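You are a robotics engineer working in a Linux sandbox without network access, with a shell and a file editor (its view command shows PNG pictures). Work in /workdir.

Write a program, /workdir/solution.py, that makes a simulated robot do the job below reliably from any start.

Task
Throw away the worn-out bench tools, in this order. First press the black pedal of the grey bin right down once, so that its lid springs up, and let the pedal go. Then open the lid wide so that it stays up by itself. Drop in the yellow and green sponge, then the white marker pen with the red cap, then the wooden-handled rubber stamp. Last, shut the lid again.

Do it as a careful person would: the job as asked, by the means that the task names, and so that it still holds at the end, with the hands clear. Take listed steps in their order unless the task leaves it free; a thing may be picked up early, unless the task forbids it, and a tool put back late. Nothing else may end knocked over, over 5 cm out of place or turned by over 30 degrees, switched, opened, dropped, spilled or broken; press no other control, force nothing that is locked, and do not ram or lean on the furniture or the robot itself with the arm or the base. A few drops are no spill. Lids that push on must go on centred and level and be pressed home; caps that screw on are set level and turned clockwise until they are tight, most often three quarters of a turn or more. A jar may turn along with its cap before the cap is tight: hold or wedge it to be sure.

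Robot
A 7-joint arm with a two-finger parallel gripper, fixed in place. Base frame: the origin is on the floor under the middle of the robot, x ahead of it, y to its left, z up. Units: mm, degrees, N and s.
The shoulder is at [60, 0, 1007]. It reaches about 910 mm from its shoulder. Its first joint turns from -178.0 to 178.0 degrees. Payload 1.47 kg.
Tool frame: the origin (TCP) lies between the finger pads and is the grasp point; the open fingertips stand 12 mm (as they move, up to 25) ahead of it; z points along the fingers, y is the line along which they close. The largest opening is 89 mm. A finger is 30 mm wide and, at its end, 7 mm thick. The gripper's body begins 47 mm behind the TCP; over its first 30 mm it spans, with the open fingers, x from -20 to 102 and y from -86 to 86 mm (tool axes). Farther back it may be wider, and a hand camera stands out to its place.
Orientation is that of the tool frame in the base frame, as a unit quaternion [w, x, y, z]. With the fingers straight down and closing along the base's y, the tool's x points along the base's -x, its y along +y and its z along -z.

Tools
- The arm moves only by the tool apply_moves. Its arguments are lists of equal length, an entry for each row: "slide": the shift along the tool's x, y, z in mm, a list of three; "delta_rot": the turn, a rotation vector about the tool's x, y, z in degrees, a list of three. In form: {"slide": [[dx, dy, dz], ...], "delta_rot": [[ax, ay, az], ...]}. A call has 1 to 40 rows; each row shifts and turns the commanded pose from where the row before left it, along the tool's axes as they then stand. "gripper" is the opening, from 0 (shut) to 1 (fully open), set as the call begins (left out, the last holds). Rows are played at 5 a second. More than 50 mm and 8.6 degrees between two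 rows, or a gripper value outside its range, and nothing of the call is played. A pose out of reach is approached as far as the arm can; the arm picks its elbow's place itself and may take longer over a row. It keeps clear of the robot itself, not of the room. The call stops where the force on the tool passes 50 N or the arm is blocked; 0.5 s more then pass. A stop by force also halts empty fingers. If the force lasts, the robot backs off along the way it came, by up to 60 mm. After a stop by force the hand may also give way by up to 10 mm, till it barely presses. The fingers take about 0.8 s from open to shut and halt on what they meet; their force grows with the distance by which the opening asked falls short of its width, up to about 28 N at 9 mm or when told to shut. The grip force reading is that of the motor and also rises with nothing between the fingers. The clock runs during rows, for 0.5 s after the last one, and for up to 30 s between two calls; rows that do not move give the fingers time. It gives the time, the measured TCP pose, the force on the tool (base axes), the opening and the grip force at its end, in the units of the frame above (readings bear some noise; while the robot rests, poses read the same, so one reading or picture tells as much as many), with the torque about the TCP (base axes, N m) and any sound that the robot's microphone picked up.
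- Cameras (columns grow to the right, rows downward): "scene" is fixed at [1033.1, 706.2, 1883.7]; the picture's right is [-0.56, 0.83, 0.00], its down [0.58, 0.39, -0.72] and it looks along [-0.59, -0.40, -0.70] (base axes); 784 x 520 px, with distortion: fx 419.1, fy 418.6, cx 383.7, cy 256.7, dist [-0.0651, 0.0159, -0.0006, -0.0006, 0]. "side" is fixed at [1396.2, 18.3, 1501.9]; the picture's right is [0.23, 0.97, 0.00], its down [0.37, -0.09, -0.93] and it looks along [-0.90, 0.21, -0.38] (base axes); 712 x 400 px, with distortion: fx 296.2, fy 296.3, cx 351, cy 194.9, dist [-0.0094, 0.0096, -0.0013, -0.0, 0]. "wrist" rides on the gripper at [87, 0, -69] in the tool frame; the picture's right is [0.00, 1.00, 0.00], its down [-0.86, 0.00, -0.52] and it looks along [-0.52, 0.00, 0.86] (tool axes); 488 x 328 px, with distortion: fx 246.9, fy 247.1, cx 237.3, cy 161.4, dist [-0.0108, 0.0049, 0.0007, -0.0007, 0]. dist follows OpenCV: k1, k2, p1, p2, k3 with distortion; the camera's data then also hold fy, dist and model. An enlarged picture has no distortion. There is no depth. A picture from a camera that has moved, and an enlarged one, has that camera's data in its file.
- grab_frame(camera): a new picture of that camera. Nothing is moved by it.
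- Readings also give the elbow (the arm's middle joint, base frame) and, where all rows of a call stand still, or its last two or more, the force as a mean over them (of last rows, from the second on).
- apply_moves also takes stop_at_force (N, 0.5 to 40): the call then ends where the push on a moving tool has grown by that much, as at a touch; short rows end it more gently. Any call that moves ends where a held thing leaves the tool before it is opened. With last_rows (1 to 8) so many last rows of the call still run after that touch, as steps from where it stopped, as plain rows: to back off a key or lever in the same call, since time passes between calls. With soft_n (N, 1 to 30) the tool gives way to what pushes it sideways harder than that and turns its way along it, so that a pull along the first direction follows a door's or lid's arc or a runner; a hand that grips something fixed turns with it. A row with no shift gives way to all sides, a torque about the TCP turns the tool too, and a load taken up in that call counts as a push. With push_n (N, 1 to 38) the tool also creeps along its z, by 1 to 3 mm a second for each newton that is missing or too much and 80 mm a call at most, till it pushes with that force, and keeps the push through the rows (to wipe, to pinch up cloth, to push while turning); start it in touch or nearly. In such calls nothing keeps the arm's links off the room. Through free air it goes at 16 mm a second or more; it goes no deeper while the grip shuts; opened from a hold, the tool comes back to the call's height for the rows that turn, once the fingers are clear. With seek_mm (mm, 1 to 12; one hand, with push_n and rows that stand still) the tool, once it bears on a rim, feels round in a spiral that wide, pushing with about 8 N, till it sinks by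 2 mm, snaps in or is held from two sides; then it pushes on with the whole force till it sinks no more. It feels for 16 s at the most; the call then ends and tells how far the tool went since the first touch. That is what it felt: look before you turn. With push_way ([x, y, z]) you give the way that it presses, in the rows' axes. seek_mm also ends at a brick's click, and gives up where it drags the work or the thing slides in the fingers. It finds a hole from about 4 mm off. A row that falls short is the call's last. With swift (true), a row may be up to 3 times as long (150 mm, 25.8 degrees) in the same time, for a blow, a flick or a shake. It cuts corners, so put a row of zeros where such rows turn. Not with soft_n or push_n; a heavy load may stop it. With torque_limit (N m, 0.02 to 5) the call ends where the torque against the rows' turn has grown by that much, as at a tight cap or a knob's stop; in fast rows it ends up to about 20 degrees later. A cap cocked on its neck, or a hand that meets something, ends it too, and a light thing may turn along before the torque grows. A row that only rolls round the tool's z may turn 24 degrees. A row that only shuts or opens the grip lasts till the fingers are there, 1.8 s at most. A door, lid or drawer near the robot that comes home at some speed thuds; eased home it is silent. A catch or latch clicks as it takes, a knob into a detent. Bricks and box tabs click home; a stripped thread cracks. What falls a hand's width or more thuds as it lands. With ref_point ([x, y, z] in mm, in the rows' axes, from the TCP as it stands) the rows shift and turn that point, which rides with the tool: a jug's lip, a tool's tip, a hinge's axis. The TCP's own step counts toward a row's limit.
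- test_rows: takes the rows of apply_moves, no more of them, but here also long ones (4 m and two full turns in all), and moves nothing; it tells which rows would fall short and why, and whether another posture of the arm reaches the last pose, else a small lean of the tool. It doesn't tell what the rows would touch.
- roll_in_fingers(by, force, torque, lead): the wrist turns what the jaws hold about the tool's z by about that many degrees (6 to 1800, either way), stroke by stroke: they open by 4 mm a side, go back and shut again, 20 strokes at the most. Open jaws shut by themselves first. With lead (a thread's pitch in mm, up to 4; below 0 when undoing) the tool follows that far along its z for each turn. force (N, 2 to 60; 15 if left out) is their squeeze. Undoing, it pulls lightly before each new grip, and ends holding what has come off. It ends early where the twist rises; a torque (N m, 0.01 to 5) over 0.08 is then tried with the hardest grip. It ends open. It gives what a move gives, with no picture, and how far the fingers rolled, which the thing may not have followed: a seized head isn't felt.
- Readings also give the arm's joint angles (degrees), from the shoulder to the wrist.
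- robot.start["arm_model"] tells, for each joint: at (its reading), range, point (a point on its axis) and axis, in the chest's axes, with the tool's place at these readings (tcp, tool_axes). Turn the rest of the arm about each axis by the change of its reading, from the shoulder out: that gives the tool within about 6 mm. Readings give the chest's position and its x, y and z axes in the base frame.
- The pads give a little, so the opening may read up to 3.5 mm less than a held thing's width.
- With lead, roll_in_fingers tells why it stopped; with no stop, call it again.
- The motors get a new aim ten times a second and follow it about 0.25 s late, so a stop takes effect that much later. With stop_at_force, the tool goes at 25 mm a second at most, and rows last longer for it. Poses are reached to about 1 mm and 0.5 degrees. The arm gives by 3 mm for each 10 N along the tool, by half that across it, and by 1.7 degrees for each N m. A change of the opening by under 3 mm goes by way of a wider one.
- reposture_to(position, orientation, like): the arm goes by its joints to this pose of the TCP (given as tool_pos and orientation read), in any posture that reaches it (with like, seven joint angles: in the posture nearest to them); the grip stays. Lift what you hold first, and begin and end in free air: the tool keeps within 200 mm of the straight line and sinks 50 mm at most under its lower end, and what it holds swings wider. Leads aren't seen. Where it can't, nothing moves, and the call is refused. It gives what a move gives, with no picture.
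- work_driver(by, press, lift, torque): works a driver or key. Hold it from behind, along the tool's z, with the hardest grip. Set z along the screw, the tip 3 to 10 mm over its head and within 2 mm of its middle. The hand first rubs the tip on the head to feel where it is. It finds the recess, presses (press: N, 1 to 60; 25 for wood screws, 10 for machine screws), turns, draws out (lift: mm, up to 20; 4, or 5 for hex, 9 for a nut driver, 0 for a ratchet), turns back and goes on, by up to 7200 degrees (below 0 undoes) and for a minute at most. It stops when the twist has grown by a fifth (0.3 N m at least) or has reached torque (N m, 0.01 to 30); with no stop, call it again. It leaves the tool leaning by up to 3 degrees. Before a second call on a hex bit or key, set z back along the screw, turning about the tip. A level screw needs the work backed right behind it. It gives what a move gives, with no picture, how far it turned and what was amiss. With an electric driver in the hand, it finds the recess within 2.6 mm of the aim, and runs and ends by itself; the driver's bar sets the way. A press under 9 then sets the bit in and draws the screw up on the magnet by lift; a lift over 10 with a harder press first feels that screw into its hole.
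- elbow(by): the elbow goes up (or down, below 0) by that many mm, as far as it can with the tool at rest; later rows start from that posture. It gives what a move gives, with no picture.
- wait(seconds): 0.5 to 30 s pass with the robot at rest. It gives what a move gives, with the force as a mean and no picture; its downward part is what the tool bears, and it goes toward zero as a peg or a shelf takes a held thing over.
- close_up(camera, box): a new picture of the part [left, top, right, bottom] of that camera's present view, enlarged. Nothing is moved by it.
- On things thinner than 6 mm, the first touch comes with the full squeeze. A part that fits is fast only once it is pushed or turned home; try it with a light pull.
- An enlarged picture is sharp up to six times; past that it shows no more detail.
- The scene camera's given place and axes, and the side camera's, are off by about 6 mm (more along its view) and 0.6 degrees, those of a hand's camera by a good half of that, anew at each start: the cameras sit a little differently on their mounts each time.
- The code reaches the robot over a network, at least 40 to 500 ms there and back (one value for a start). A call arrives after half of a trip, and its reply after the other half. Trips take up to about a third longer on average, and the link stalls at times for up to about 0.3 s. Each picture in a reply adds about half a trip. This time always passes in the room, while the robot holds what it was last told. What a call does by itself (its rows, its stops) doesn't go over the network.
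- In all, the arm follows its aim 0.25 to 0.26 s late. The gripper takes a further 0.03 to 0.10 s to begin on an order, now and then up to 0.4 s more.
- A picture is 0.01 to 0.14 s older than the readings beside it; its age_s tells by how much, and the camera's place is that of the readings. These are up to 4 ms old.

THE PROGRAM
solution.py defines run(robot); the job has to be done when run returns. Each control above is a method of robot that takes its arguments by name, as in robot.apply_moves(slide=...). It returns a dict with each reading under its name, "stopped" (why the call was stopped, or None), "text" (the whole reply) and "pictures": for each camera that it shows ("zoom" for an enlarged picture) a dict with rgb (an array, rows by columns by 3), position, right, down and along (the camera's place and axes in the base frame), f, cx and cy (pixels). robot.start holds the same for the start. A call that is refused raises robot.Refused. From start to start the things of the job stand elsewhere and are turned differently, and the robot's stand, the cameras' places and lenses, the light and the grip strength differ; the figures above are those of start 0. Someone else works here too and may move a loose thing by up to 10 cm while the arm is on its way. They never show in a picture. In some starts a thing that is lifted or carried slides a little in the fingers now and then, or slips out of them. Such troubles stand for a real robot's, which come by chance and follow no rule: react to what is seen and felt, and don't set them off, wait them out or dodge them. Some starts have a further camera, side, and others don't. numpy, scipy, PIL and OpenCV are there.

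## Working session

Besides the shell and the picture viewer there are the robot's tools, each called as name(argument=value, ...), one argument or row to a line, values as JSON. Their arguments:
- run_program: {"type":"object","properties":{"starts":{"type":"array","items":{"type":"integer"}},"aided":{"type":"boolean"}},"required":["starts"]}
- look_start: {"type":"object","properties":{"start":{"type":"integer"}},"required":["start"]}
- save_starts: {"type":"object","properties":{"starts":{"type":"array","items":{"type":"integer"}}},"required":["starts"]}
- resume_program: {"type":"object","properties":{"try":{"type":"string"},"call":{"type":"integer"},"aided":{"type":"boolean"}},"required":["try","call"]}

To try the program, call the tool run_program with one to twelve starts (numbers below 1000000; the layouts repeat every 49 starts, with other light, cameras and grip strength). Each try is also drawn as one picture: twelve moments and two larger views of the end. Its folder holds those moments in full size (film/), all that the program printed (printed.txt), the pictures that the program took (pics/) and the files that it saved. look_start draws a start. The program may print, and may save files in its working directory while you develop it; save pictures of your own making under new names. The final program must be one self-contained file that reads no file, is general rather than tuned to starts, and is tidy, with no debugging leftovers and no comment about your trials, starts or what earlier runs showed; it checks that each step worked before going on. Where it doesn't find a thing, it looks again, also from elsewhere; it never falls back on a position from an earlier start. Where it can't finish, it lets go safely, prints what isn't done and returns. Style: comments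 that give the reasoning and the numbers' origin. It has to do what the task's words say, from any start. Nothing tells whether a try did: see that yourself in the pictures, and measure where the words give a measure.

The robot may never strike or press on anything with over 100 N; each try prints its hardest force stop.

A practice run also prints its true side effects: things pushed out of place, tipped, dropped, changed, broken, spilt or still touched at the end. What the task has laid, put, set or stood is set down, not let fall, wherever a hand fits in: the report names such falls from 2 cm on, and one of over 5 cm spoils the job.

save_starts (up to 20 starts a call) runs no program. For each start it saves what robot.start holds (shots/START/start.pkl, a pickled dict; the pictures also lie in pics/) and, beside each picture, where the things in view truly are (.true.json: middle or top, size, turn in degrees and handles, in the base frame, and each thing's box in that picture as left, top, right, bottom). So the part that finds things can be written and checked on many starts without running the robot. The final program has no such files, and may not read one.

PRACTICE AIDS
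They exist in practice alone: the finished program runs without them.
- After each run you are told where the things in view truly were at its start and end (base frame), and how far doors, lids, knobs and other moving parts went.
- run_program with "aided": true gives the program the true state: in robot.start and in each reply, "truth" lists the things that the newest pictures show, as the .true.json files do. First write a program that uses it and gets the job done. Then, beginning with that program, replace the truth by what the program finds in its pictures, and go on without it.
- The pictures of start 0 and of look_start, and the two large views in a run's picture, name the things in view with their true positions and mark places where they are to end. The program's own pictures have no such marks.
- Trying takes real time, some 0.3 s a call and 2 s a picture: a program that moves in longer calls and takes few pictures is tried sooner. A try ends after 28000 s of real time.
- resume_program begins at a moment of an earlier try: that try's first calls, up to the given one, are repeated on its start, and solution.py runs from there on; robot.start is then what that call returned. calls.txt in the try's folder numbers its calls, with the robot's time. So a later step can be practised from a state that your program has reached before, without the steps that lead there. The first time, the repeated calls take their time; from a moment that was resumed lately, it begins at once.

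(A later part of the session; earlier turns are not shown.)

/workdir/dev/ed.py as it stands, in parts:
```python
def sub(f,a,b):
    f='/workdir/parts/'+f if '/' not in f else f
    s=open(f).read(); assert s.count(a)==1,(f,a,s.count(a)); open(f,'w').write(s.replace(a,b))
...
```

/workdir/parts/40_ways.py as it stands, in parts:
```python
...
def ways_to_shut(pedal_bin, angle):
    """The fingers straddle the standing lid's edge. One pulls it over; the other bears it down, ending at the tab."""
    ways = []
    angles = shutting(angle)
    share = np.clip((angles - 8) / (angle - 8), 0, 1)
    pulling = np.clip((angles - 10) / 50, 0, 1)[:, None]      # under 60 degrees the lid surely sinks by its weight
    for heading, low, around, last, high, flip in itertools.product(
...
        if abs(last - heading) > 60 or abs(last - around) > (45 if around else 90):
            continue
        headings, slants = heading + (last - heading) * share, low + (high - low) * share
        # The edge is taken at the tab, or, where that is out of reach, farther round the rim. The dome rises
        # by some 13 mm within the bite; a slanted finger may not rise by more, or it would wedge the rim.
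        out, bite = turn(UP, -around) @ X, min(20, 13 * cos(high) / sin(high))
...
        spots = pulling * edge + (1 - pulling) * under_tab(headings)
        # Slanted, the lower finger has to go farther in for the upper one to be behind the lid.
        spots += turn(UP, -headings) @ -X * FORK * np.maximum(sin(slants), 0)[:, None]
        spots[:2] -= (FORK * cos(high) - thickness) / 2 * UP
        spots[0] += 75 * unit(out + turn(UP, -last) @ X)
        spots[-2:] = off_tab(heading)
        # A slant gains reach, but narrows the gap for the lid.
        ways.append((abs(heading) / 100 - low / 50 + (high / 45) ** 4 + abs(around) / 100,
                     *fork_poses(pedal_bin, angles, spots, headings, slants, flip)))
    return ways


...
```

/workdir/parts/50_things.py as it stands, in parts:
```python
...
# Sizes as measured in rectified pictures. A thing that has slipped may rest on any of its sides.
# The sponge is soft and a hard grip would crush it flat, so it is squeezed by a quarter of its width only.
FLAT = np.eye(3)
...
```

run_program(
  starts=[6005,5983,6011,5994],
)

```text
start 6005: the program ran to its end; ended at 335 s after 155 calls; force stops 0; side effects: none; picture: runs/022_start6005/film.png
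truly, at the start (base frame, mm): pedal middle [223.0, 393.0, 799.0], turned to -0.0 degrees (shut 0.0, open 6.0); pedal bin lid middle [273.0, 534.0, 1123.0], turned to -0.0 degrees (shut 0.0, open 94.0); sponge middle [660.0, 28.0, 776.0]; marker pen middle [431.0, 148.0, 769.0], turned -45.0 degrees; rubber stamp middle [472.0, 358.0, 799.0], turned -130.0 degrees
truly, at the end (base frame, mm): pedal middle [223.0, 393.0, 799.0], turned to -0.0 degrees (shut 0.0, open 6.0); pedal bin lid middle [273.0, 534.0, 1123.0], turned to -0.0 degrees (shut 0.0, open 94.0); sponge middle [275.0, 522.0, 801.0]; marker pen middle [292.0, 574.0, 827.0], turned -88.0 degrees; rubber stamp middle [214.0, 479.0, 844.0], turned 132.0 degrees
truly, parts that move: pedal turns from 0 (shut) to 6 (open) degrees: -0 at the start, -0 to 6.5 on the way, -0 at the end; pedal bin lid turns from 0 (shut) to 94 (open) degrees: -0 at the start, -0 to 94 on the way, -0 at the end
Done:
t 334.1 refused 0 press:click

start 5983: the program ran to its end; ended at 249 s after 148 calls; force stops 0; side effects: none; picture: runs/022_start5983/film.png
truly, at the start (base frame, mm): pedal middle [452.0, 387.0, 799.0], turned to -0.0 degrees (shut 0.0, open 6.0); pedal bin lid middle [476.0, 534.0, 1123.0], turned to -0.0 degrees (shut 0.0, open 94.0); sponge middle [382.0, 108.0, 776.0]; marker pen middle [260.0, 350.0, 769.0], turned -90.0 degrees; rubber stamp middle [577.0, 306.0, 799.0], turned -103.0 degrees
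truly, at the end (base frame, mm): pedal middle [452.0, 387.0, 799.0], turned to -0.0 degrees (shut 0.0, open 6.0); pedal bin lid middle [476.0, 534.0, 1123.0], turned to -0.0 degrees (shut 0.0, open 94.0); sponge middle [475.0, 528.0, 800.0]; marker pen middle [473.0, 521.0, 824.0], turned -146.0 degrees; rubber stamp middle [504.0, 459.0, 806.0], turned -94.0 degrees
truly, parts that move: pedal turns from 0 (shut) to 6 (open) degrees: -0 at the start, -0 to 6.5 on the way, -0 at the end; pedal bin lid turns from 0 (shut) to 94 (open) degrees: -0 at the start, -0 to 94 on the way, -0 at the end
Done:
t 249.1 refused 0 press:click

start 6011: the program ran to its end; ended at 281 s after 149 calls; force stops 0; side effects: none; picture: runs/022_start6011/film.png
truly, at the start (base frame, mm): pedal middle [309.0, -389.0, 799.0], turned to -0.0 degrees (shut 0.0, open 6.0); pedal bin lid middle [444.0, -452.0, 1123.0], turned to -0.0 degrees (shut 0.0, open 94.0); sponge middle [76.0, -442.0, 776.0]; marker pen middle [50.0, -360.0, 769.0], turned -180.0 degrees; rubber stamp middle [72.0, -626.0, 799.0], turned 108.0 degrees
truly, at the end (base frame, mm): pedal middle [309.0, -389.0, 799.0], turned to -0.0 degrees (shut 0.0, open 6.0); pedal bin lid middle [444.0, -452.0, 1123.0], turned to -0.0 degrees (shut 0.0, open 94.0); sponge middle [441.0, -446.0, 800.0]; marker pen middle [518.0, -455.0, 794.0], turned 101.0 degrees; rubber stamp middle [363.0, -433.0, 839.0], turned -4.0 degrees
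truly, parts that move: pedal turns from 0 (shut) to 6 (open) degrees: -0 at the start, -0 to 6.5 on the way, -0 at the end; pedal bin lid turns from 0 (shut) to 94 (open) degrees: -0 at the start, -0 to 94 on the way, -0 at the end
Done:
t 280.3 refused 1 press:click press:thud

start 5994: the program ran to its end; ended at 337 s after 151 calls; force stops 0; side effects: none; picture: runs/022_start5994/film.png
truly, at the start (base frame, mm): pedal middle [433.0, 59.0, 799.0], turned to -0.0 degrees (shut 0.0, open 6.0); pedal bin lid middle [566.0, -8.0, 1123.0], turned to -0.0 degrees (shut 0.0, open 94.0); sponge middle [227.0, -373.0, 776.0]; marker pen middle [290.0, -219.0, 769.0], turned -135.0 degrees; rubber stamp middle [570.0, -334.0, 799.0], turned 99.0 degrees; pedal bin middle [567.0, -8.0, 932.0], turned -117.0 degrees
truly, at the end (base frame, mm): pedal middle [433.0, 59.0, 799.0], turned to -0.0 degrees (shut 0.0, open 6.0); pedal bin lid middle [566.0, -8.0, 1123.0], turned to -0.0 degrees (shut 0.0, open 94.0); sponge middle [562.0, -1.0, 800.0]; marker pen middle [594.0, -60.0, 792.0], turned 33.0 degrees; rubber stamp middle [539.0, 6.0, 855.0], turned 127.0 degrees
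truly, parts that move: pedal turns from 0 (shut) to 6 (open) degrees: -0 at the start, -0 to 6.5 on the way, -0 at the end; pedal bin lid turns from 0 (shut) to 94 (open) degrees: -0 at the start, -0 to 94 on the way, -0 at the end
Done:
t 335.3 refused 0 press:click press:thud
```

```bash
cd /workdir; for s in runs/022*; do echo $s; grep -E "shut_lid apply" $s/log.txt | sed -E 's/\[[-0-9 ]+\] +([a-z]*)$/\1/' | cut -c1-110 | tail -4; done
```

```text
runs/022_start5983
   shut_lid apply 227.1 [ 421.6  680.1 1304.4] F [0.6, -0.6, 0.3] w 61.9 g 0.2 
   shut_lid apply 234.2 [ 455.1  395.7 1182.7] F [1.1, -0.1, -1.4] w 61.9 g 0.5 
   shut_lid apply 241.6 [ 453.7  386.7 1124.7] F [-0.6, 0.2, -0.6] w 61.9 g 0.0 
   shut_lid apply 243.1 [ 440.8  317.8 1126.5] F [0.6, -0.3, -0.5] w 61.9 g 0.2 
runs/022_start5994
   shut_lid apply 312.7 [ 652.7 -143.7 1302.4] F [-0.4, -0.2, -0.1] w 61.6 g 0.0 
   shut_lid apply 320.1 [ 454.2   47.9 1186.7] F [-1.2, 0.5, -0.5] w 61.9 g 0.1 
   shut_lid apply 327.5 [ 446.    51.9 1128.8] F [0.9, 0.5, -0.1] w 61.7 g 0.1 
   shut_lid apply 329.4 [ 383.2   82.5 1128.8] F [0.1, 0.7, 0.5] w 61.7 g 0.1 
runs/022_start6005
   shut_lid apply 307.6 [ 390.6  633.6 1310.9] F [2.0, -0.1, 0.3] w 62.4 g 0.9 
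   shut_lid apply 315.9 [ 236.   388.3 1182.5] F [-0.8, 0.5, -1.1] w 61.7 g 0.8 
   shut_lid apply 323.6 [ 233.5  383.  1126.1] F [-0.8, 0.9, -0.7] w 61.7 g 0.1 
   shut_lid apply 325.5 [ 247.7  312.5 1123.9] F [0.3, 0.4, -1.0] w 61.7 g 0.1 
runs/022_start6011
   shut_lid apply 254.7 [ 603.5 -435.8 1304.5] F [0.1, 0.9, 0.1] w 62.1 g 0.0 
   shut_lid apply 262.5 [ 328.8 -396.8 1187.7] F [-1.2, -0.9, -1.0] w 62.1 g 0.8 
   shut_lid apply 269.6 [ 323.  -393.7 1131.9] F [-0.1, 0.6, -0.6] w 62.1 g 0.1 
   shut_lid apply 271.3 [ 259.3 -363.7 1131.8] F [0.0, 0.0, 0.5] w 62.1 g 0.0 
```

```bash
cd /workdir/dev; python - <<'E'
from ed import *
sub('40_ways.py','''        # The edge is taken at the tab, or, where that is out of reach, farther round the rim. The dome rises
        # by some 13 mm within the bite; a slanted finger may not rise by more, or it would wedge the rim.
''','''        # The edge is taken at the tab, or, where that is out of reach, farther round the rim. The rim is 13 mm
        # lower than the dome under the fingertip; a slanted finger that drops by more would wedge it.
''')
sub('50_things.py',"# The sponge is soft and a hard grip would crush it flat, so it is squeezed by a quarter of its width only.","# The sponge is soft and light, so it is squeezed by a quarter of its width only.")
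E
cd ..; dev/build.sh final; awk 'length>120{print "long", FNR}' solution.py; grep -c -E "shim|Spy|pickle" solution.py; sed -n '/^def ways_to_open/,/^def ways_to_grasp/p' solution.py; md5sum solution.py
```

```text
1386 solution.py
0
def ways_to_open(pedal_bin):
    """The lower finger gets under the tab, takes it up along its arc, and leaves it."""
    ways = []
    share = np.clip((OPENING - 8) / (OPENING[-1] - 8), 0, 1)
    for heading, veer, low, high, flip in itertools.product(range(-100, 101, 25), (-25, 0, 25), (0, -18, -35),
                                                            (30, 55, 80, 100), (1, -1)):
        if abs(heading + veer) <= 100:
            headings = heading + veer * share
            spots = under_tab(headings)
            spots[:2] = off_tab(heading)[::-1]
            # The upper finger is behind the lid, so the hand draws back along its own fingers.
            back = turn(UP, -headings[-1]) @ X * cos(high) - UP * sin(high)
            spots[-2:] += [-12 * UP, -12 * UP + 75 * back]
            ways.append((abs(heading) / 100 - low / 50 + max(high - 80, 0) / 20,
                         *fork_poses(pedal_bin, OPENING, spots, headings, low + (high - low) * share, flip)))
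    return ways


def shutting(angle):
    return np.r_[angle, angle, np.linspace(angle - 14, 0, 10), 0, 0]


def ways_to_shut(pedal_bin, angle):
    """The fingers straddle the standing lid's edge. One pulls it over; the other bears it down, ending at the tab."""
    ways = []
    angles = shutting(angle)
    share = np.clip((angles - 8) / (angle - 8), 0, 1)
    pulling = np.clip((angles - 10) / 50, 0, 1)[:, None]      # under 60 degrees the lid surely sinks by its weight
    for heading, low, around, last, high, flip in itertools.product(
            range(-90, 91, 30), (0, -25), (0, -50, 50, -80, 80), range(-120, 121, 30), (15, 42, 52), (1, -1)):
        if abs(last - heading) > 60 or abs(last - around) > (45 if around else 90):
            continue
        headings, slants = heading + (last - heading) * share, low + (high - low) * share
        # The edge is taken at the tab, or, where that is out of reach, farther round the rim. The rim is 13 mm
        # lower than the dome under the fingertip; a slanted finger that drops by more would wedge it.
        out, bite = turn(UP, -around) @ X, min(20, 13 * cos(high) / sin(high))
        edge, thickness = ((BIN_RADIUS - bite) * out, 25) if around else (under_tab(last) - 7 * X, 5)
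        spots = pulling * edge + (1 - pulling) * under_tab(headings)
        # Slanted, the lower finger has to go farther in for the upper one to be behind the lid.
        spots += turn(UP, -headings) @ -X * FORK * np.maximum(sin(slants), 0)[:, None]
        spots[:2] -= (FORK * cos(high) - thickness) / 2 * UP
        spots[0] += 75 * unit(out + turn(UP, -last) @ X)
        spots[-2:] = off_tab(heading)
        # A slant gains reach, but narrows the gap for the lid.
        ways.append((abs(heading) / 100 - low / 50 + (high / 45) ** 4 + abs(around) / 100,
                     *fork_poses(pedal_bin, angles, spots, headings, slants, flip)))
    return ways


def ways_to_grasp(thing, place, outward, backs):
a72b97480d561665b5bc170849bea427  solution.py
```

run_program(
  starts=[36,37,38],
)

```text
start 36: the program ran to its end; ended at 275 s after 158 calls; force stops 0; side effects: none; picture: runs/023_start36/film.png
truly, at the start (base frame, mm): pedal middle [351.0, 242.0, 799.0], turned to -0.0 degrees (shut 0.0, open 6.0); pedal bin lid middle [379.0, 388.0, 1123.0], turned to -0.0 degrees (shut 0.0, open 94.0); sponge middle [650.0, 224.0, 776.0]; marker pen middle [502.0, 78.0, 769.0], turned -45.0 degrees; rubber stamp middle [687.0, 28.0, 799.0], turned -43.0 degrees
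truly, at the end (base frame, mm): pedal middle [351.0, 242.0, 799.0], turned to -0.0 degrees (shut 0.0, open 6.0); pedal bin lid middle [379.0, 388.0, 1123.0], turned to -0.0 degrees (shut 0.0, open 94.0); sponge middle [378.0, 382.0, 800.0]; marker pen middle [441.0, 404.0, 793.0], turned 87.0 degrees; rubber stamp middle [375.0, 310.0, 813.0], turned 2.0 degrees
truly, parts that move: pedal turns from 0 (shut) to 6 (open) degrees: -0 at the start, -0 to 6.5 on the way, -0 at the end; pedal bin lid turns from 0 (shut) to 94 (open) degrees: -0 at the start, -0 to 94 on the way, -0 at the end
Done: the three things are in the bin and its lid is shut.

start 37: the program ran to its end; ended at 318 s after 146 calls; force stops 0; side effects: none; picture: runs/023_start37/film.png
truly, at the start (base frame, mm): pedal middle [589.0, 145.0, 799.0], turned to -0.0 degrees (shut 0.0, open 6.0); pedal bin lid middle [540.0, 286.0, 1123.0], turned to -0.0 degrees (shut 0.0, open 94.0); sponge middle [378.0, -249.0, 776.0]; marker pen middle [360.0, 0.0, 769.0], turned -90.0 degrees; rubber stamp middle [695.0, -186.0, 799.0], turned 40.0 degrees
truly, at the end (base frame, mm): pedal middle [589.0, 145.0, 799.0], turned to -0.0 degrees (shut 0.0, open 6.0); pedal bin lid middle [540.0, 286.0, 1123.0], turned to -0.0 degrees (shut 0.0, open 94.0); sponge middle [544.0, 296.0, 800.0]; marker pen middle [607.0, 240.0, 792.0], turned -125.0 degrees; rubber stamp middle [457.0, 289.0, 830.0], turned -11.0 degrees
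truly, parts that move: pedal turns from 0 (shut) to 6 (open) degrees: -0 at the start, -0 to 6.5 on the way, -0 at the end; pedal bin lid turns from 0 (shut) to 94 (open) degrees: -0 at the start, -0 to 94 on the way, -0 at the end
Done: the three things are in the bin and its lid is shut.

start 38: the program ran to its end; ended at 275 s after 146 calls; force stops 0; side effects: none; picture: runs/023_start38/film.png
truly, at the start (base frame, mm): pedal middle [562.0, 287.0, 799.0], turned to -0.0 degrees (shut 0.0, open 6.0); pedal bin lid middle [477.0, 409.0, 1123.0], turned to -0.0 degrees (shut 0.0, open 94.0); sponge middle [420.0, -94.0, 776.0]; marker pen middle [410.0, 100.0, 769.0], turned -90.0 degrees; rubber stamp middle [620.0, 106.0, 799.0], turned -71.0 degrees
truly, at the end (base frame, mm): pedal middle [562.0, 287.0, 799.0], turned to -0.0 degrees (shut 0.0, open 6.0); pedal bin lid middle [477.0, 409.0, 1123.0], turned to -0.0 degrees (shut 0.0, open 94.0); sponge middle [489.0, 424.0, 800.0]; marker pen middle [557.0, 418.0, 794.0], turned -84.0 degrees; rubber stamp middle [438.0, 354.0, 800.0], turned 73.0 degrees
truly, parts that move: pedal turns from 0 (shut) to 6 (open) degrees: -0 at the start, -0 to 6.5 on the way, -0 at the end; pedal bin lid turns from 0 (shut) to 94 (open) degrees: -0 at the start, -0 to 94 on the way, -0 at the end
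Done: the three things are in the bin and its lid is shut.
```

run_program(
  starts=[39,40,41,42,43,44,45,46,47,48],
)

```text
start 39: the program ran to its end; ended at 258 s after 147 calls; force stops 0; side effects: none; picture: runs/024_start39/film.png
truly, at the start (base frame, mm): pedal middle [560.0, 343.0, 799.0], turned to -0.0 degrees (shut 0.0, open 6.0); pedal bin lid middle [436.0, 425.0, 1123.0], turned to -0.0 degrees (shut 0.0, open 94.0); sponge middle [534.0, 179.0, 776.0]; marker pen middle [360.0, 150.0, 769.0], turned -90.0 degrees; rubber stamp middle [744.0, -19.0, 799.0], turned 25.0 degrees
truly, at the end (base frame, mm): pedal middle [560.0, 343.0, 799.0], turned to -0.0 degrees (shut 0.0, open 6.0); pedal bin lid middle [436.0, 425.0, 1123.0], turned to -0.0 degrees (shut 0.0, open 94.0); sponge middle [445.0, 428.0, 800.0]; marker pen middle [472.0, 360.0, 792.0], turned -140.0 degrees; rubber stamp middle [353.0, 411.0, 829.0], turned 30.0 degrees
truly, parts that move: pedal turns from 0 (shut) to 6 (open) degrees: -0 at the start, -0 to 6.5 on the way, -0 at the end; pedal bin lid turns from 0 (shut) to 94 (open) degrees: -0 at the start, -0 to 94 on the way, -0 at the end
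Done: the three things are in the bin and its lid is shut.

start 40: the program ran to its end; ended at 294 s after 150 calls; force stops 0; side effects: none; picture: runs/024_start40/film.png
truly, at the start (base frame, mm): pedal middle [503.0, 584.0, 799.0], turned to -0.0 degrees (shut 0.0, open 6.0); pedal bin lid middle [371.0, 653.0, 1123.0], turned to -0.0 degrees (shut 0.0, open 94.0); sponge middle [344.0, 223.0, 776.0]; marker pen middle [260.0, 250.0, 769.0], turned -90.0 degrees; rubber stamp middle [526.0, 189.0, 799.0], turned 144.0 degrees
truly, at the end (base frame, mm): pedal middle [503.0, 584.0, 799.0], turned to -0.0 degrees (shut 0.0, open 6.0); pedal bin lid middle [371.0, 653.0, 1123.0], turned to -0.0 degrees (shut 0.0, open 94.0); sponge middle [377.0, 648.0, 800.0]; marker pen middle [297.0, 695.0, 793.0], turned 60.0 degrees; rubber stamp middle [412.0, 574.0, 832.0], turned -82.0 degrees
truly, parts that move: pedal turns from 0 (shut) to 6 (open) degrees: -0 at the start, -0 to 6.5 on the way, -0 at the end; pedal bin lid turns from 0 (shut) to 94 (open) degrees: -0 at the start, -0 to 94 on the way, -0 at the end
Done: the three things are in the bin and its lid is shut.

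start 41: the program ran to its end; ended at 379 s after 179 calls; force stops 0; side effects: none; picture: runs/024_start41/film.png
truly, at the start (base frame, mm): pedal middle [312.0, 177.0, 799.0], turned to -0.0 degrees (shut 0.0, open 6.0); pedal bin lid middle [431.0, 266.0, 1123.0], turned to -0.0 degrees (shut 0.0, open 94.0); sponge middle [393.0, -107.0, 776.0]; marker pen middle [310.0, -100.0, 769.0], turned -90.0 degrees; rubber stamp middle [455.0, -278.0, 799.0], turned -14.0 degrees; pedal bin middle [432.0, 267.0, 932.0], turned -53.0 degrees
truly, at the end (base frame, mm): pedal middle [312.0, 177.0, 799.0], turned to -0.0 degrees (shut 0.0, open 6.0); pedal bin lid middle [431.0, 266.0, 1123.0], turned to -0.0 degrees (shut 0.0, open 94.0); sponge middle [437.0, 268.0, 800.0]; marker pen middle [436.0, 248.0, 825.0], turned 7.0 degrees; rubber stamp middle [441.0, 193.0, 800.0], turned 11.0 degrees
truly, parts that move: pedal turns from 0 (shut) to 6 (open) degrees: -0 at the start, -0 to 6.5 on the way, -0 at the end; pedal bin lid turns from 0 (shut) to 94 (open) degrees: -0 at the start, -0 to 94 on the way, -0 at the end
Done: the three things are in the bin and its lid is shut.

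start 42: the program ran to its end; ended at 342 s after 178 calls; force stops 0; side effects: none; picture: runs/024_start42/film.png
truly, at the start (base frame, mm): pedal middle [167.0, 524.0, 799.0], turned to -0.0 degrees (shut 0.0, open 6.0); pedal bin lid middle [135.0, 669.0, 1123.0], turned to -0.0 degrees (shut 0.0, open 94.0); sponge middle [477.0, 236.0, 776.0]; marker pen middle [290.0, 290.0, 769.0], turned -45.0 degrees; rubber stamp middle [579.0, 474.0, 799.0], turned 14.0 degrees
truly, at the end (base frame, mm): pedal middle [167.0, 524.0, 799.0], turned to -0.0 degrees (shut 0.0, open 6.0); pedal bin lid middle [135.0, 669.0, 1123.0], turned to -0.0 degrees (shut 0.0, open 94.0); sponge middle [138.0, 684.0, 800.0]; marker pen middle [215.0, 681.0, 792.0], turned 103.0 degrees; rubber stamp middle [110.0, 593.0, 806.0], turned -146.0 degrees
truly, parts that move: pedal turns from 0 (shut) to 6 (open) degrees: -0 at the start, -0 to 6.5 on the way, -0 at the end; pedal bin lid turns from 0 (shut) to 94 (open) degrees: -0 at the start, -0 to 94 on the way, -0 at the end
Done: the three things are in the bin and its lid is shut.

start 43: the program ran to its end; ended at 290 s after 156 calls; force stops 0; side effects: none; picture: runs/024_start43/film.png
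truly, at the start (base frame, mm): pedal middle [554.0, -46.0, 799.0], turned to -0.0 degrees (shut 0.0, open 6.0); pedal bin lid middle [679.0, 35.0, 1123.0], turned to -0.0 degrees (shut 0.0, open 94.0); sponge middle [259.0, -267.0, 776.0]; marker pen middle [431.0, -78.0, 769.0], turned -135.0 degrees; rubber stamp middle [518.0, -469.0, 799.0], turned -146.0 degrees
truly, at the end (base frame, mm): pedal middle [554.0, -46.0, 799.0], turned to -0.0 degrees (shut 0.0, open 6.0); pedal bin lid middle [679.0, 35.0, 1123.0], turned to -0.0 degrees (shut 0.0, open 94.0); sponge middle [674.0, 26.0, 800.0]; marker pen middle [690.0, 31.0, 824.0], turned 179.0 degrees; rubber stamp middle [602.0, 83.0, 806.0], turned -134.0 degrees
truly, parts that move: pedal turns from 0 (shut) to 6 (open) degrees: -0 at the start, -0 to 6.5 on the way, -0 at the end; pedal bin lid turns from 0 (shut) to 94 (open) degrees: -0 at the start, -0 to 94 on the way, -0 at the end
Done: the three things are in the bin and its lid is shut.

start 44: the program ran to its end; ended at 270 s after 147 calls; force stops 0; side effects: none; picture: runs/024_start44/film.png
truly, at the start (base frame, mm): pedal middle [480.0, 205.0, 799.0], turned to -0.0 degrees (shut 0.0, open 6.0); pedal bin lid middle [453.0, 352.0, 1123.0], turned to -0.0 degrees (shut 0.0, open 94.0); sponge middle [828.0, -104.0, 776.0]; marker pen middle [573.0, 7.0, 769.0], turned -45.0 degrees; rubber stamp middle [807.0, 29.0, 799.0], turned -71.0 degrees
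truly, at the end (base frame, mm): pedal middle [480.0, 205.0, 799.0], turned to -0.0 degrees (shut 0.0, open 6.0); pedal bin lid middle [454.0, 352.0, 1123.0], turned to -0.0 degrees (shut 0.0, open 94.0); sponge middle [463.0, 319.0, 818.0]; marker pen middle [529.0, 359.0, 793.0], turned -77.0 degrees; rubber stamp middle [517.0, 300.0, 836.0], turned -45.0 degrees
truly, parts that move: pedal turns from 0 (shut) to 6 (open) degrees: -0 at the start, -0 to 6.5 on the way, -0 at the end; pedal bin lid turns from 0 (shut) to 94 (open) degrees: -0 at the start, -0 to 94 on the way, -0 at the end
Done: the three things are in the bin and its lid is shut.

start 45: the program ran to its end; ended at 288 s after 157 calls; force stops 0; side effects: none; picture: runs/024_start45/film.png
truly, at the start (base frame, mm): pedal middle [305.0, 430.0, 799.0], turned to -0.0 degrees (shut 0.0, open 6.0); pedal bin lid middle [334.0, 576.0, 1123.0], turned to -0.0 degrees (shut 0.0, open 94.0); sponge middle [254.0, 148.0, 776.0]; marker pen middle [260.0, 350.0, 769.0], turned -90.0 degrees; rubber stamp middle [585.0, 152.0, 799.0], turned -150.0 degrees
truly, at the end (base frame, mm): pedal middle [305.0, 430.0, 799.0], turned to -0.0 degrees (shut 0.0, open 6.0); pedal bin lid middle [334.0, 576.0, 1123.0], turned to -0.0 degrees (shut 0.0, open 94.0); sponge middle [353.0, 620.0, 800.0]; marker pen middle [402.0, 525.0, 794.0], turned 54.0 degrees; rubber stamp middle [287.0, 522.0, 806.0], turned -48.0 degrees
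truly, parts that move: pedal turns from 0 (shut) to 6 (open) degrees: -0 at the start, -0 to 6.5 on the way, -0 at the end; pedal bin lid turns from 0 (shut) to 94 (open) degrees: -0 at the start, -0 to 94 on the way, -0 at the end
Done: the three things are in the bin and its lid is shut.

start 46: the program ran to its end; ended at 267 s after 146 calls; force stops 0; side effects: none; picture: runs/024_start46/film.png
truly, at the start (base frame, mm): pedal middle [351.0, 377.0, 799.0], turned to -0.0 degrees (shut 0.0, open 6.0); pedal bin lid middle [269.0, 501.0, 1123.0], turned to -0.0 degrees (shut 0.0, open 94.0); sponge middle [635.0, 386.0, 776.0]; marker pen middle [431.0, 219.0, 769.0], turned -45.0 degrees; rubber stamp middle [670.0, 533.0, 799.0], turned -62.0 degrees
truly, at the end (base frame, mm): pedal middle [351.0, 377.0, 799.0], turned to -0.0 degrees (shut 0.0, open 6.0); pedal bin lid middle [269.0, 501.0, 1123.0], turned to -0.0 degrees (shut 0.0, open 94.0); sponge middle [262.0, 497.0, 800.0]; marker pen middle [296.0, 548.0, 817.0], turned -154.0 degrees; rubber stamp middle [346.0, 508.0, 800.0], turned -114.0 degrees
truly, parts that move: pedal turns from 0 (shut) to 6 (open) degrees: -0 at the start, -0 to 6.5 on the way, -0 at the end; pedal bin lid turns from 0 (shut) to 94 (open) degrees: -0 at the start, -0 to 94 on the way, -0 at the end
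Done: the three things are in the bin and its lid is shut.

start 47: the program ran to its end; ended at 283 s after 147 calls; force stops 0; side effects: none; picture: runs/024_start47/film.png
truly, at the start (base frame, mm): pedal middle [605.0, 396.0, 799.0], turned to -0.0 degrees (shut 0.0, open 6.0); pedal bin lid middle [495.0, 495.0, 1123.0], turned to -0.0 degrees (shut 0.0, open 94.0); sponge middle [555.0, 32.0, 776.0]; marker pen middle [410.0, 100.0, 769.0], turned -90.0 degrees; rubber stamp middle [586.0, 267.0, 799.0], turned -62.0 degrees
truly, at the end (base frame, mm): pedal middle [606.0, 396.0, 799.0], turned to -0.0 degrees (shut 0.0, open 6.0); pedal bin lid middle [495.0, 495.0, 1123.0], turned to -0.0 degrees (shut 0.0, open 94.0); sponge middle [497.0, 492.0, 800.0]; marker pen middle [517.0, 577.0, 792.0], turned 164.0 degrees; rubber stamp middle [554.0, 441.0, 806.0], turned 175.0 degrees
truly, parts that move: pedal turns from 0 (shut) to 6 (open) degrees: -0 at the start, -0 to 6.5 on the way, -0 at the end; pedal bin lid turns from 0 (shut) to 94 (open) degrees: -0 at the start, -0 to 94 on the way, -0 at the end
Done: the three things are in the bin and its lid is shut.

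start 48: the program ran to its end; ended at 275 s after 153 calls; force stops 0; side effects: none; picture: runs/024_start48/film.png
truly, at the start (base frame, mm): pedal middle [313.0, 363.0, 799.0], turned to -0.0 degrees (shut 0.0, open 6.0); pedal bin lid middle [449.0, 424.0, 1123.0], turned to -0.0 degrees (shut 0.0, open 94.0); sponge middle [434.0, 133.0, 776.0]; marker pen middle [360.0, 150.0, 769.0], turned -90.0 degrees; rubber stamp middle [753.0, -83.0, 799.0], turned -129.0 degrees
truly, at the end (base frame, mm): pedal middle [313.0, 364.0, 799.0], turned to -0.0 degrees (shut 0.0, open 6.0); pedal bin lid middle [449.0, 424.0, 1123.0], turned to -0.0 degrees (shut 0.0, open 94.0); sponge middle [449.0, 430.0, 800.0]; marker pen middle [457.0, 509.0, 794.0], turned 175.0 degrees; rubber stamp middle [395.0, 368.0, 834.0], turned 137.0 degrees
truly, parts that move: pedal turns from 0 (shut) to 6 (open) degrees: -0 at the start, -0 to 6.5 on the way, -0 at the end; pedal bin lid turns from 0 (shut) to 94 (open) degrees: -0 at the start, -0 to 94 on the way, -0 at the end
Done: the three things are in the bin and its lid is shut.
```

```bash
cd /workdir; for d in runs/02[34]_*; do echo -n "$(basename $d):$(ls $d/pics/*.png | wc -l) "; done; echo; ls runs/024_start41/pics | grep png | tr '\n' ' '; echo; awk '{print $4}' runs/024_start41/calls.txt | sort | uniq -c; grep -v -E "^[0-9]+ [0-9.]+ s [a-z_]+$" runs/02[34]_*/calls.txt | head
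python - <<'E'
import cv2,glob,numpy as np
for s,o in ((41,'m1'),(42,'m2')):
    ims=[]
    for f in sorted(glob.glob(f'/workdir/runs/024_start{s}/pics/*wrist*.png'))[5:]:
        im=cv2.resize(cv2.imread(f),(260,175),interpolation=cv2.INTER_AREA); cv2.putText(im,f.split('/')[-1][:4],(3,13),0,.45,(0,255,255),1); ims.append(im)
    while len(ims)%6: ims.append(ims[0]*0)
    cv2.imwrite(f'/workdir/dev/{o}.png',np.vstack([np.hstack(ims[i:i+6]) for i in range(0,len(ims),6)]))
E
```

```text
023_start36:31 023_start37:28 023_start38:28 024_start39:28 024_start40:28 024_start41:33 024_start42:33 024_start43:28 024_start44:28 024_start45:28 024_start46:28 024_start47:28 024_start48:28 
000_scene.png 000_side.png 000_wrist.png 001_scene.png 006_wrist.png 012_wrist.png 019_wrist.png 028_scene.png 049_wrist.png 055_scene.png 067_wrist.png 075_wrist.png 080_wrist.png 083_wrist.png 092_scene.png 100_wrist.png 109_wrist.png 113_wrist.png 116_wrist.png 130_wrist.png 131_scene.png 138_wrist.png 143_wrist.png 145_wrist.png 155_scene.png 163_wrist.png 171_wrist.png 175_wrist.png 177_wrist.png 186_scene.png 194_wrist.png 201_scene.png 213_wrist.png 
     49 apply_moves
     30 grab_frame
     51 reposture_to
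     24 test_rows
     25 wait
```

View /workdir/dev/m1.png

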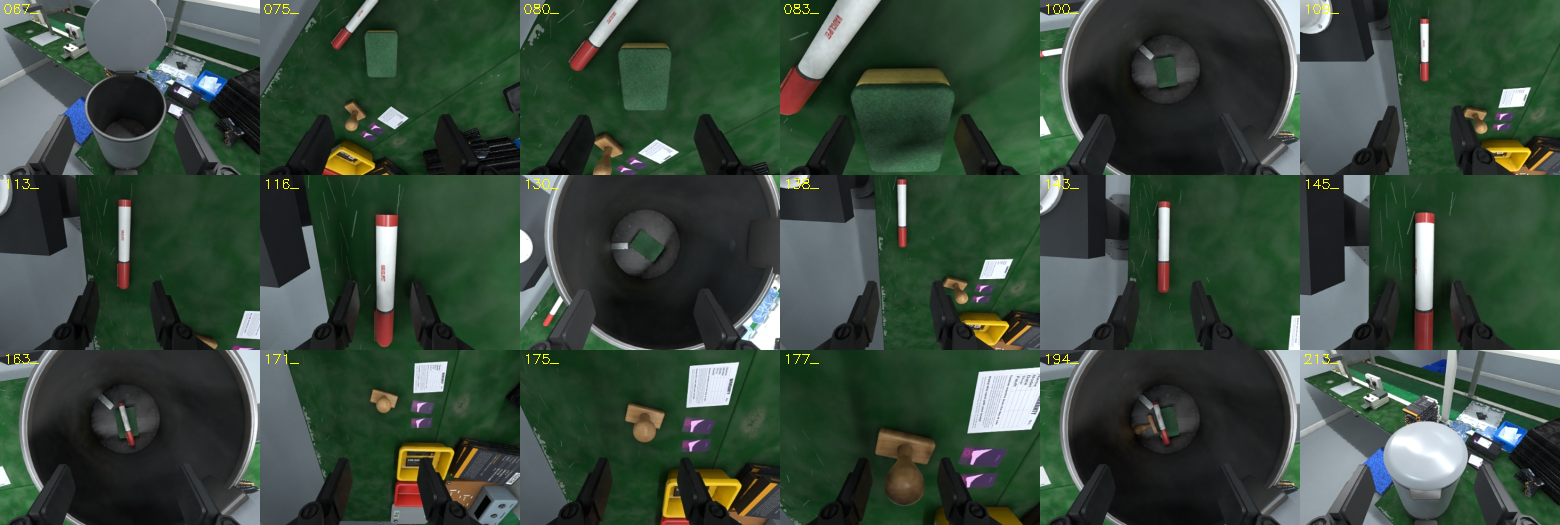

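View /workdir/dev/m2.png

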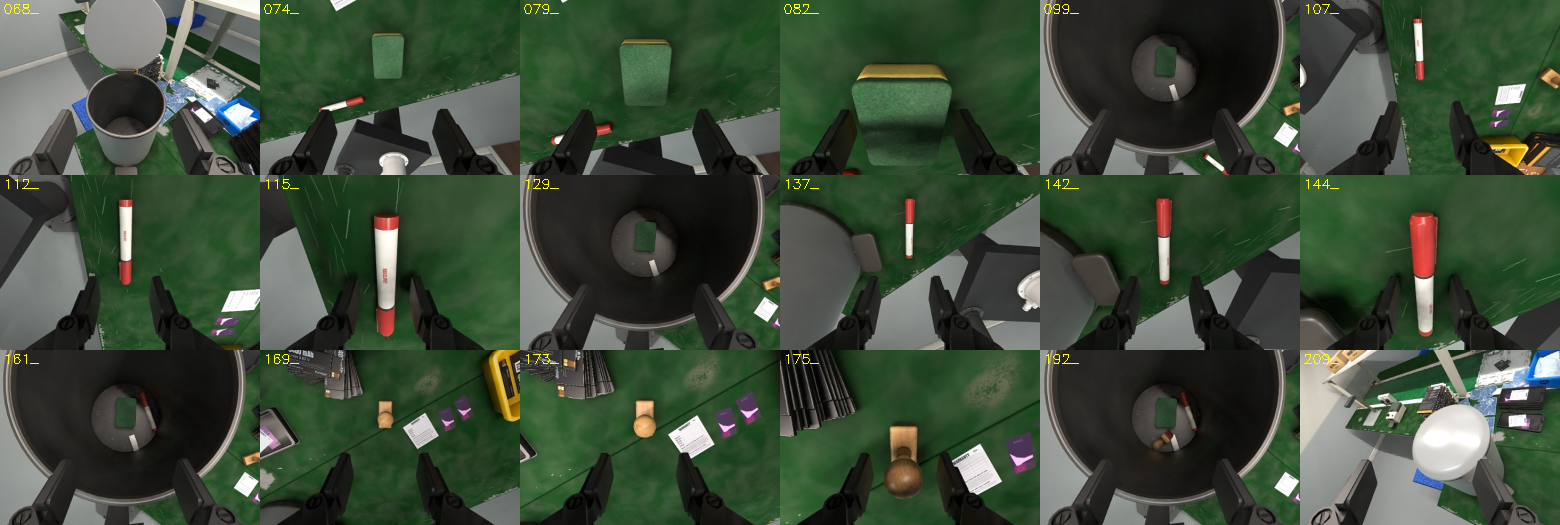

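```bash
cd /workdir; for s in 41 42; do awk '$4=="grab_frame"{n++} n==15' runs/024_start$s/calls.txt | head -8 | tr '\n' ';'; echo; done
python - <<'E'
import cv2,glob,numpy as np
ims=[]
for f in sorted(glob.glob('/workdir/runs/023_start36/pics/*wrist*.png'))[5:]:
    im=cv2.resize(cv2.imread(f),(260,175),interpolation=cv2.INTER_AREA); cv2.putText(im,f.split('/')[-1][:4],(3,13),0,.45,(0,255,255),1); ims.append(im)
while len(ims)%6: ims.append(ims[0]*0)
cv2.imwrite('/workdir/dev/m1.png',np.vstack([np.hstack(ims[i:i+6]) for i in range(0,len(ims),6)]))
ims=[]
for d in sorted(glob.glob('/workdir/runs/02[34]_*')):
    im=cv2.resize(cv2.imread(sorted(glob.glob(d+'/film/*.png'))[-1]),(312,208),interpolation=cv2.INTER_AREA); cv2.putText(im,d[-2:],(3,15),0,.5,(0,255,255),1); ims.append(im)
while len(ims)%5: ims.append(ims[0]*0)
cv2.imwrite('/workdir/dev/m2.png',np.vstack([np.hstack(ims[i:i+5]) for i in range(0,len(ims),5)]))
E
md5sum solution.py runs/024_start48/solution.py
```

```text
90 187.1 s grab_frame;91 192.3 s apply_moves;
91 174.6 s grab_frame;92 180.2 s apply_moves;
a72b97480d561665b5bc170849bea427  solution.py
a72b97480d561665b5bc170849bea427  runs/024_start48/solution.py
```

View /workdir/dev/m1.png

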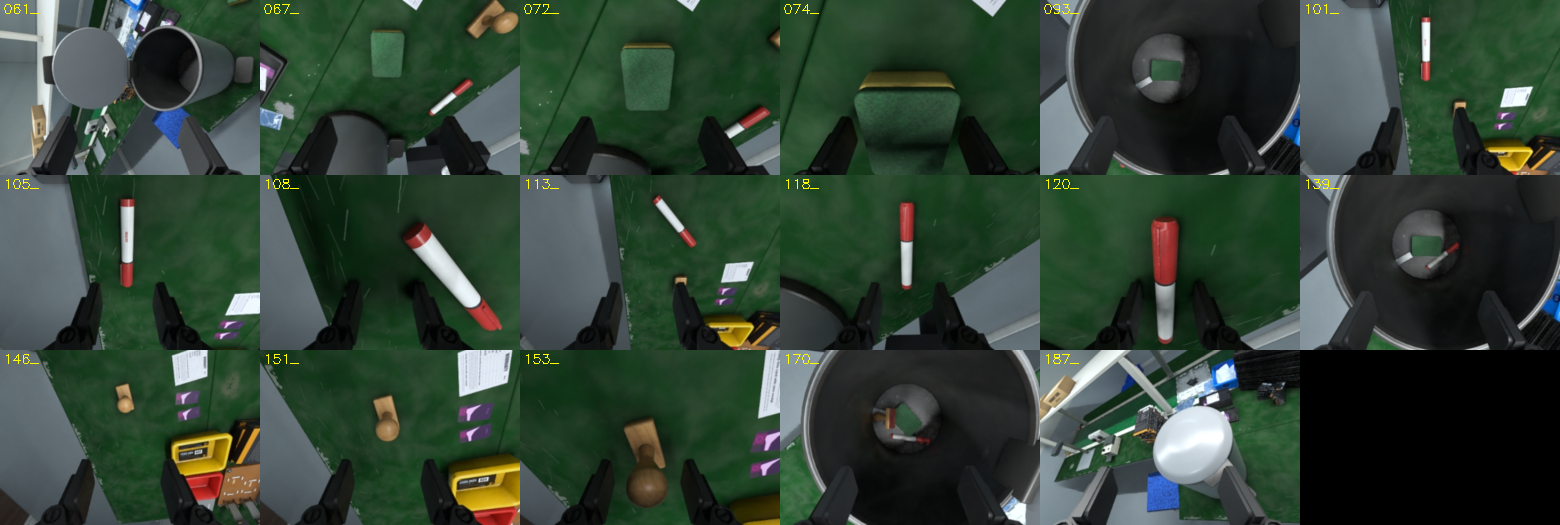

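View /workdir/dev/m2.png

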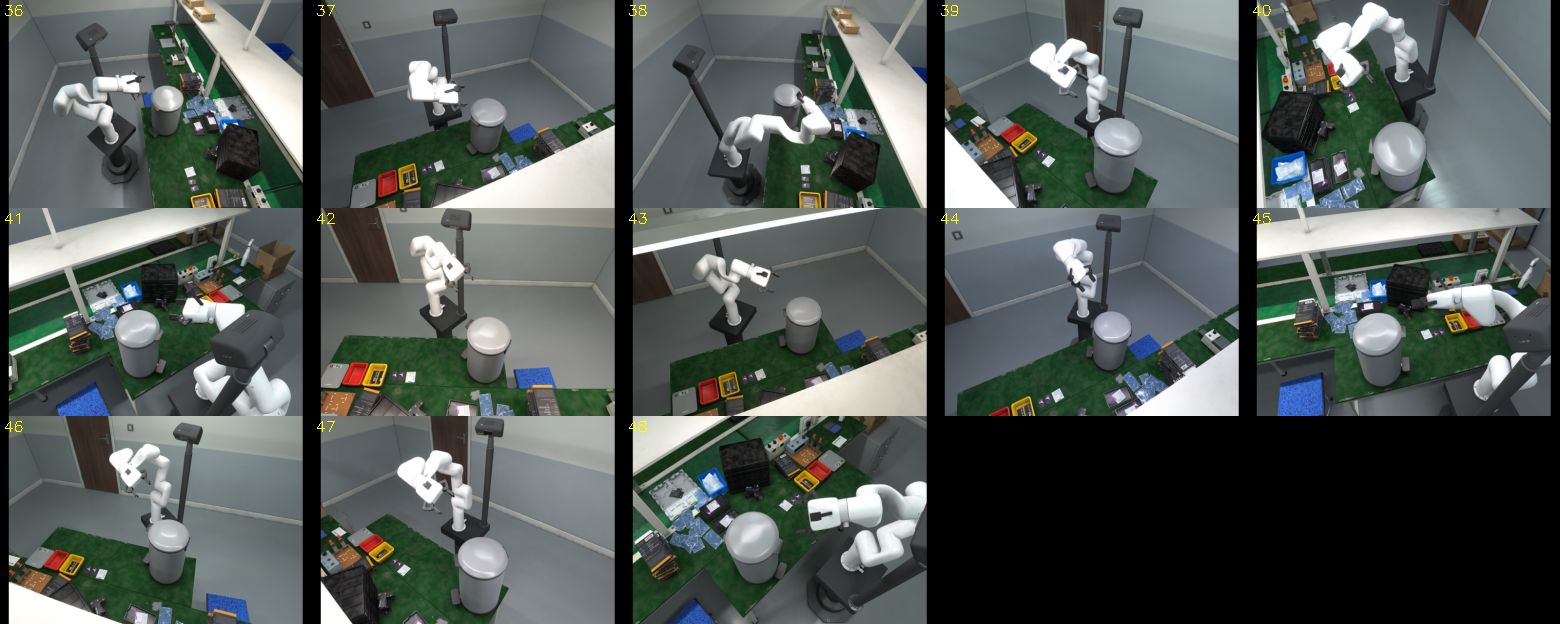

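```bash
cd /workdir; for s in 41 42 44; do awk '$4=="grab_frame"{n++} n==16' runs/024_start$s/calls.txt | head -8 | tr '\n' ';'; echo; done
```

```text
92 192.7 s grab_frame;93 195.8 s apply_moves;94 198.5 s apply_moves;95 199.9 s wait;96 202.6 s apply_moves;97 204.2 s apply_moves;98 205.9 s apply_moves;99 208.9 s reposture_to;
93 180.5 s grab_frame;94 183.5 s apply_moves;95 186.6 s apply_moves;96 189.8 s reposture_to;97 190.8 s reposture_to;98 192.1 s wait;99 194.1 s apply_moves;100 197.6 s reposture_to;
87 148.7 s grab_frame;88 151.3 s apply_moves;89 154.1 s apply_moves;90 157.4 s reposture_to;91 159.3 s reposture_to;92 161.8 s reposture_to;93 162.9 s wait;94 162.9 s test_rows;
```

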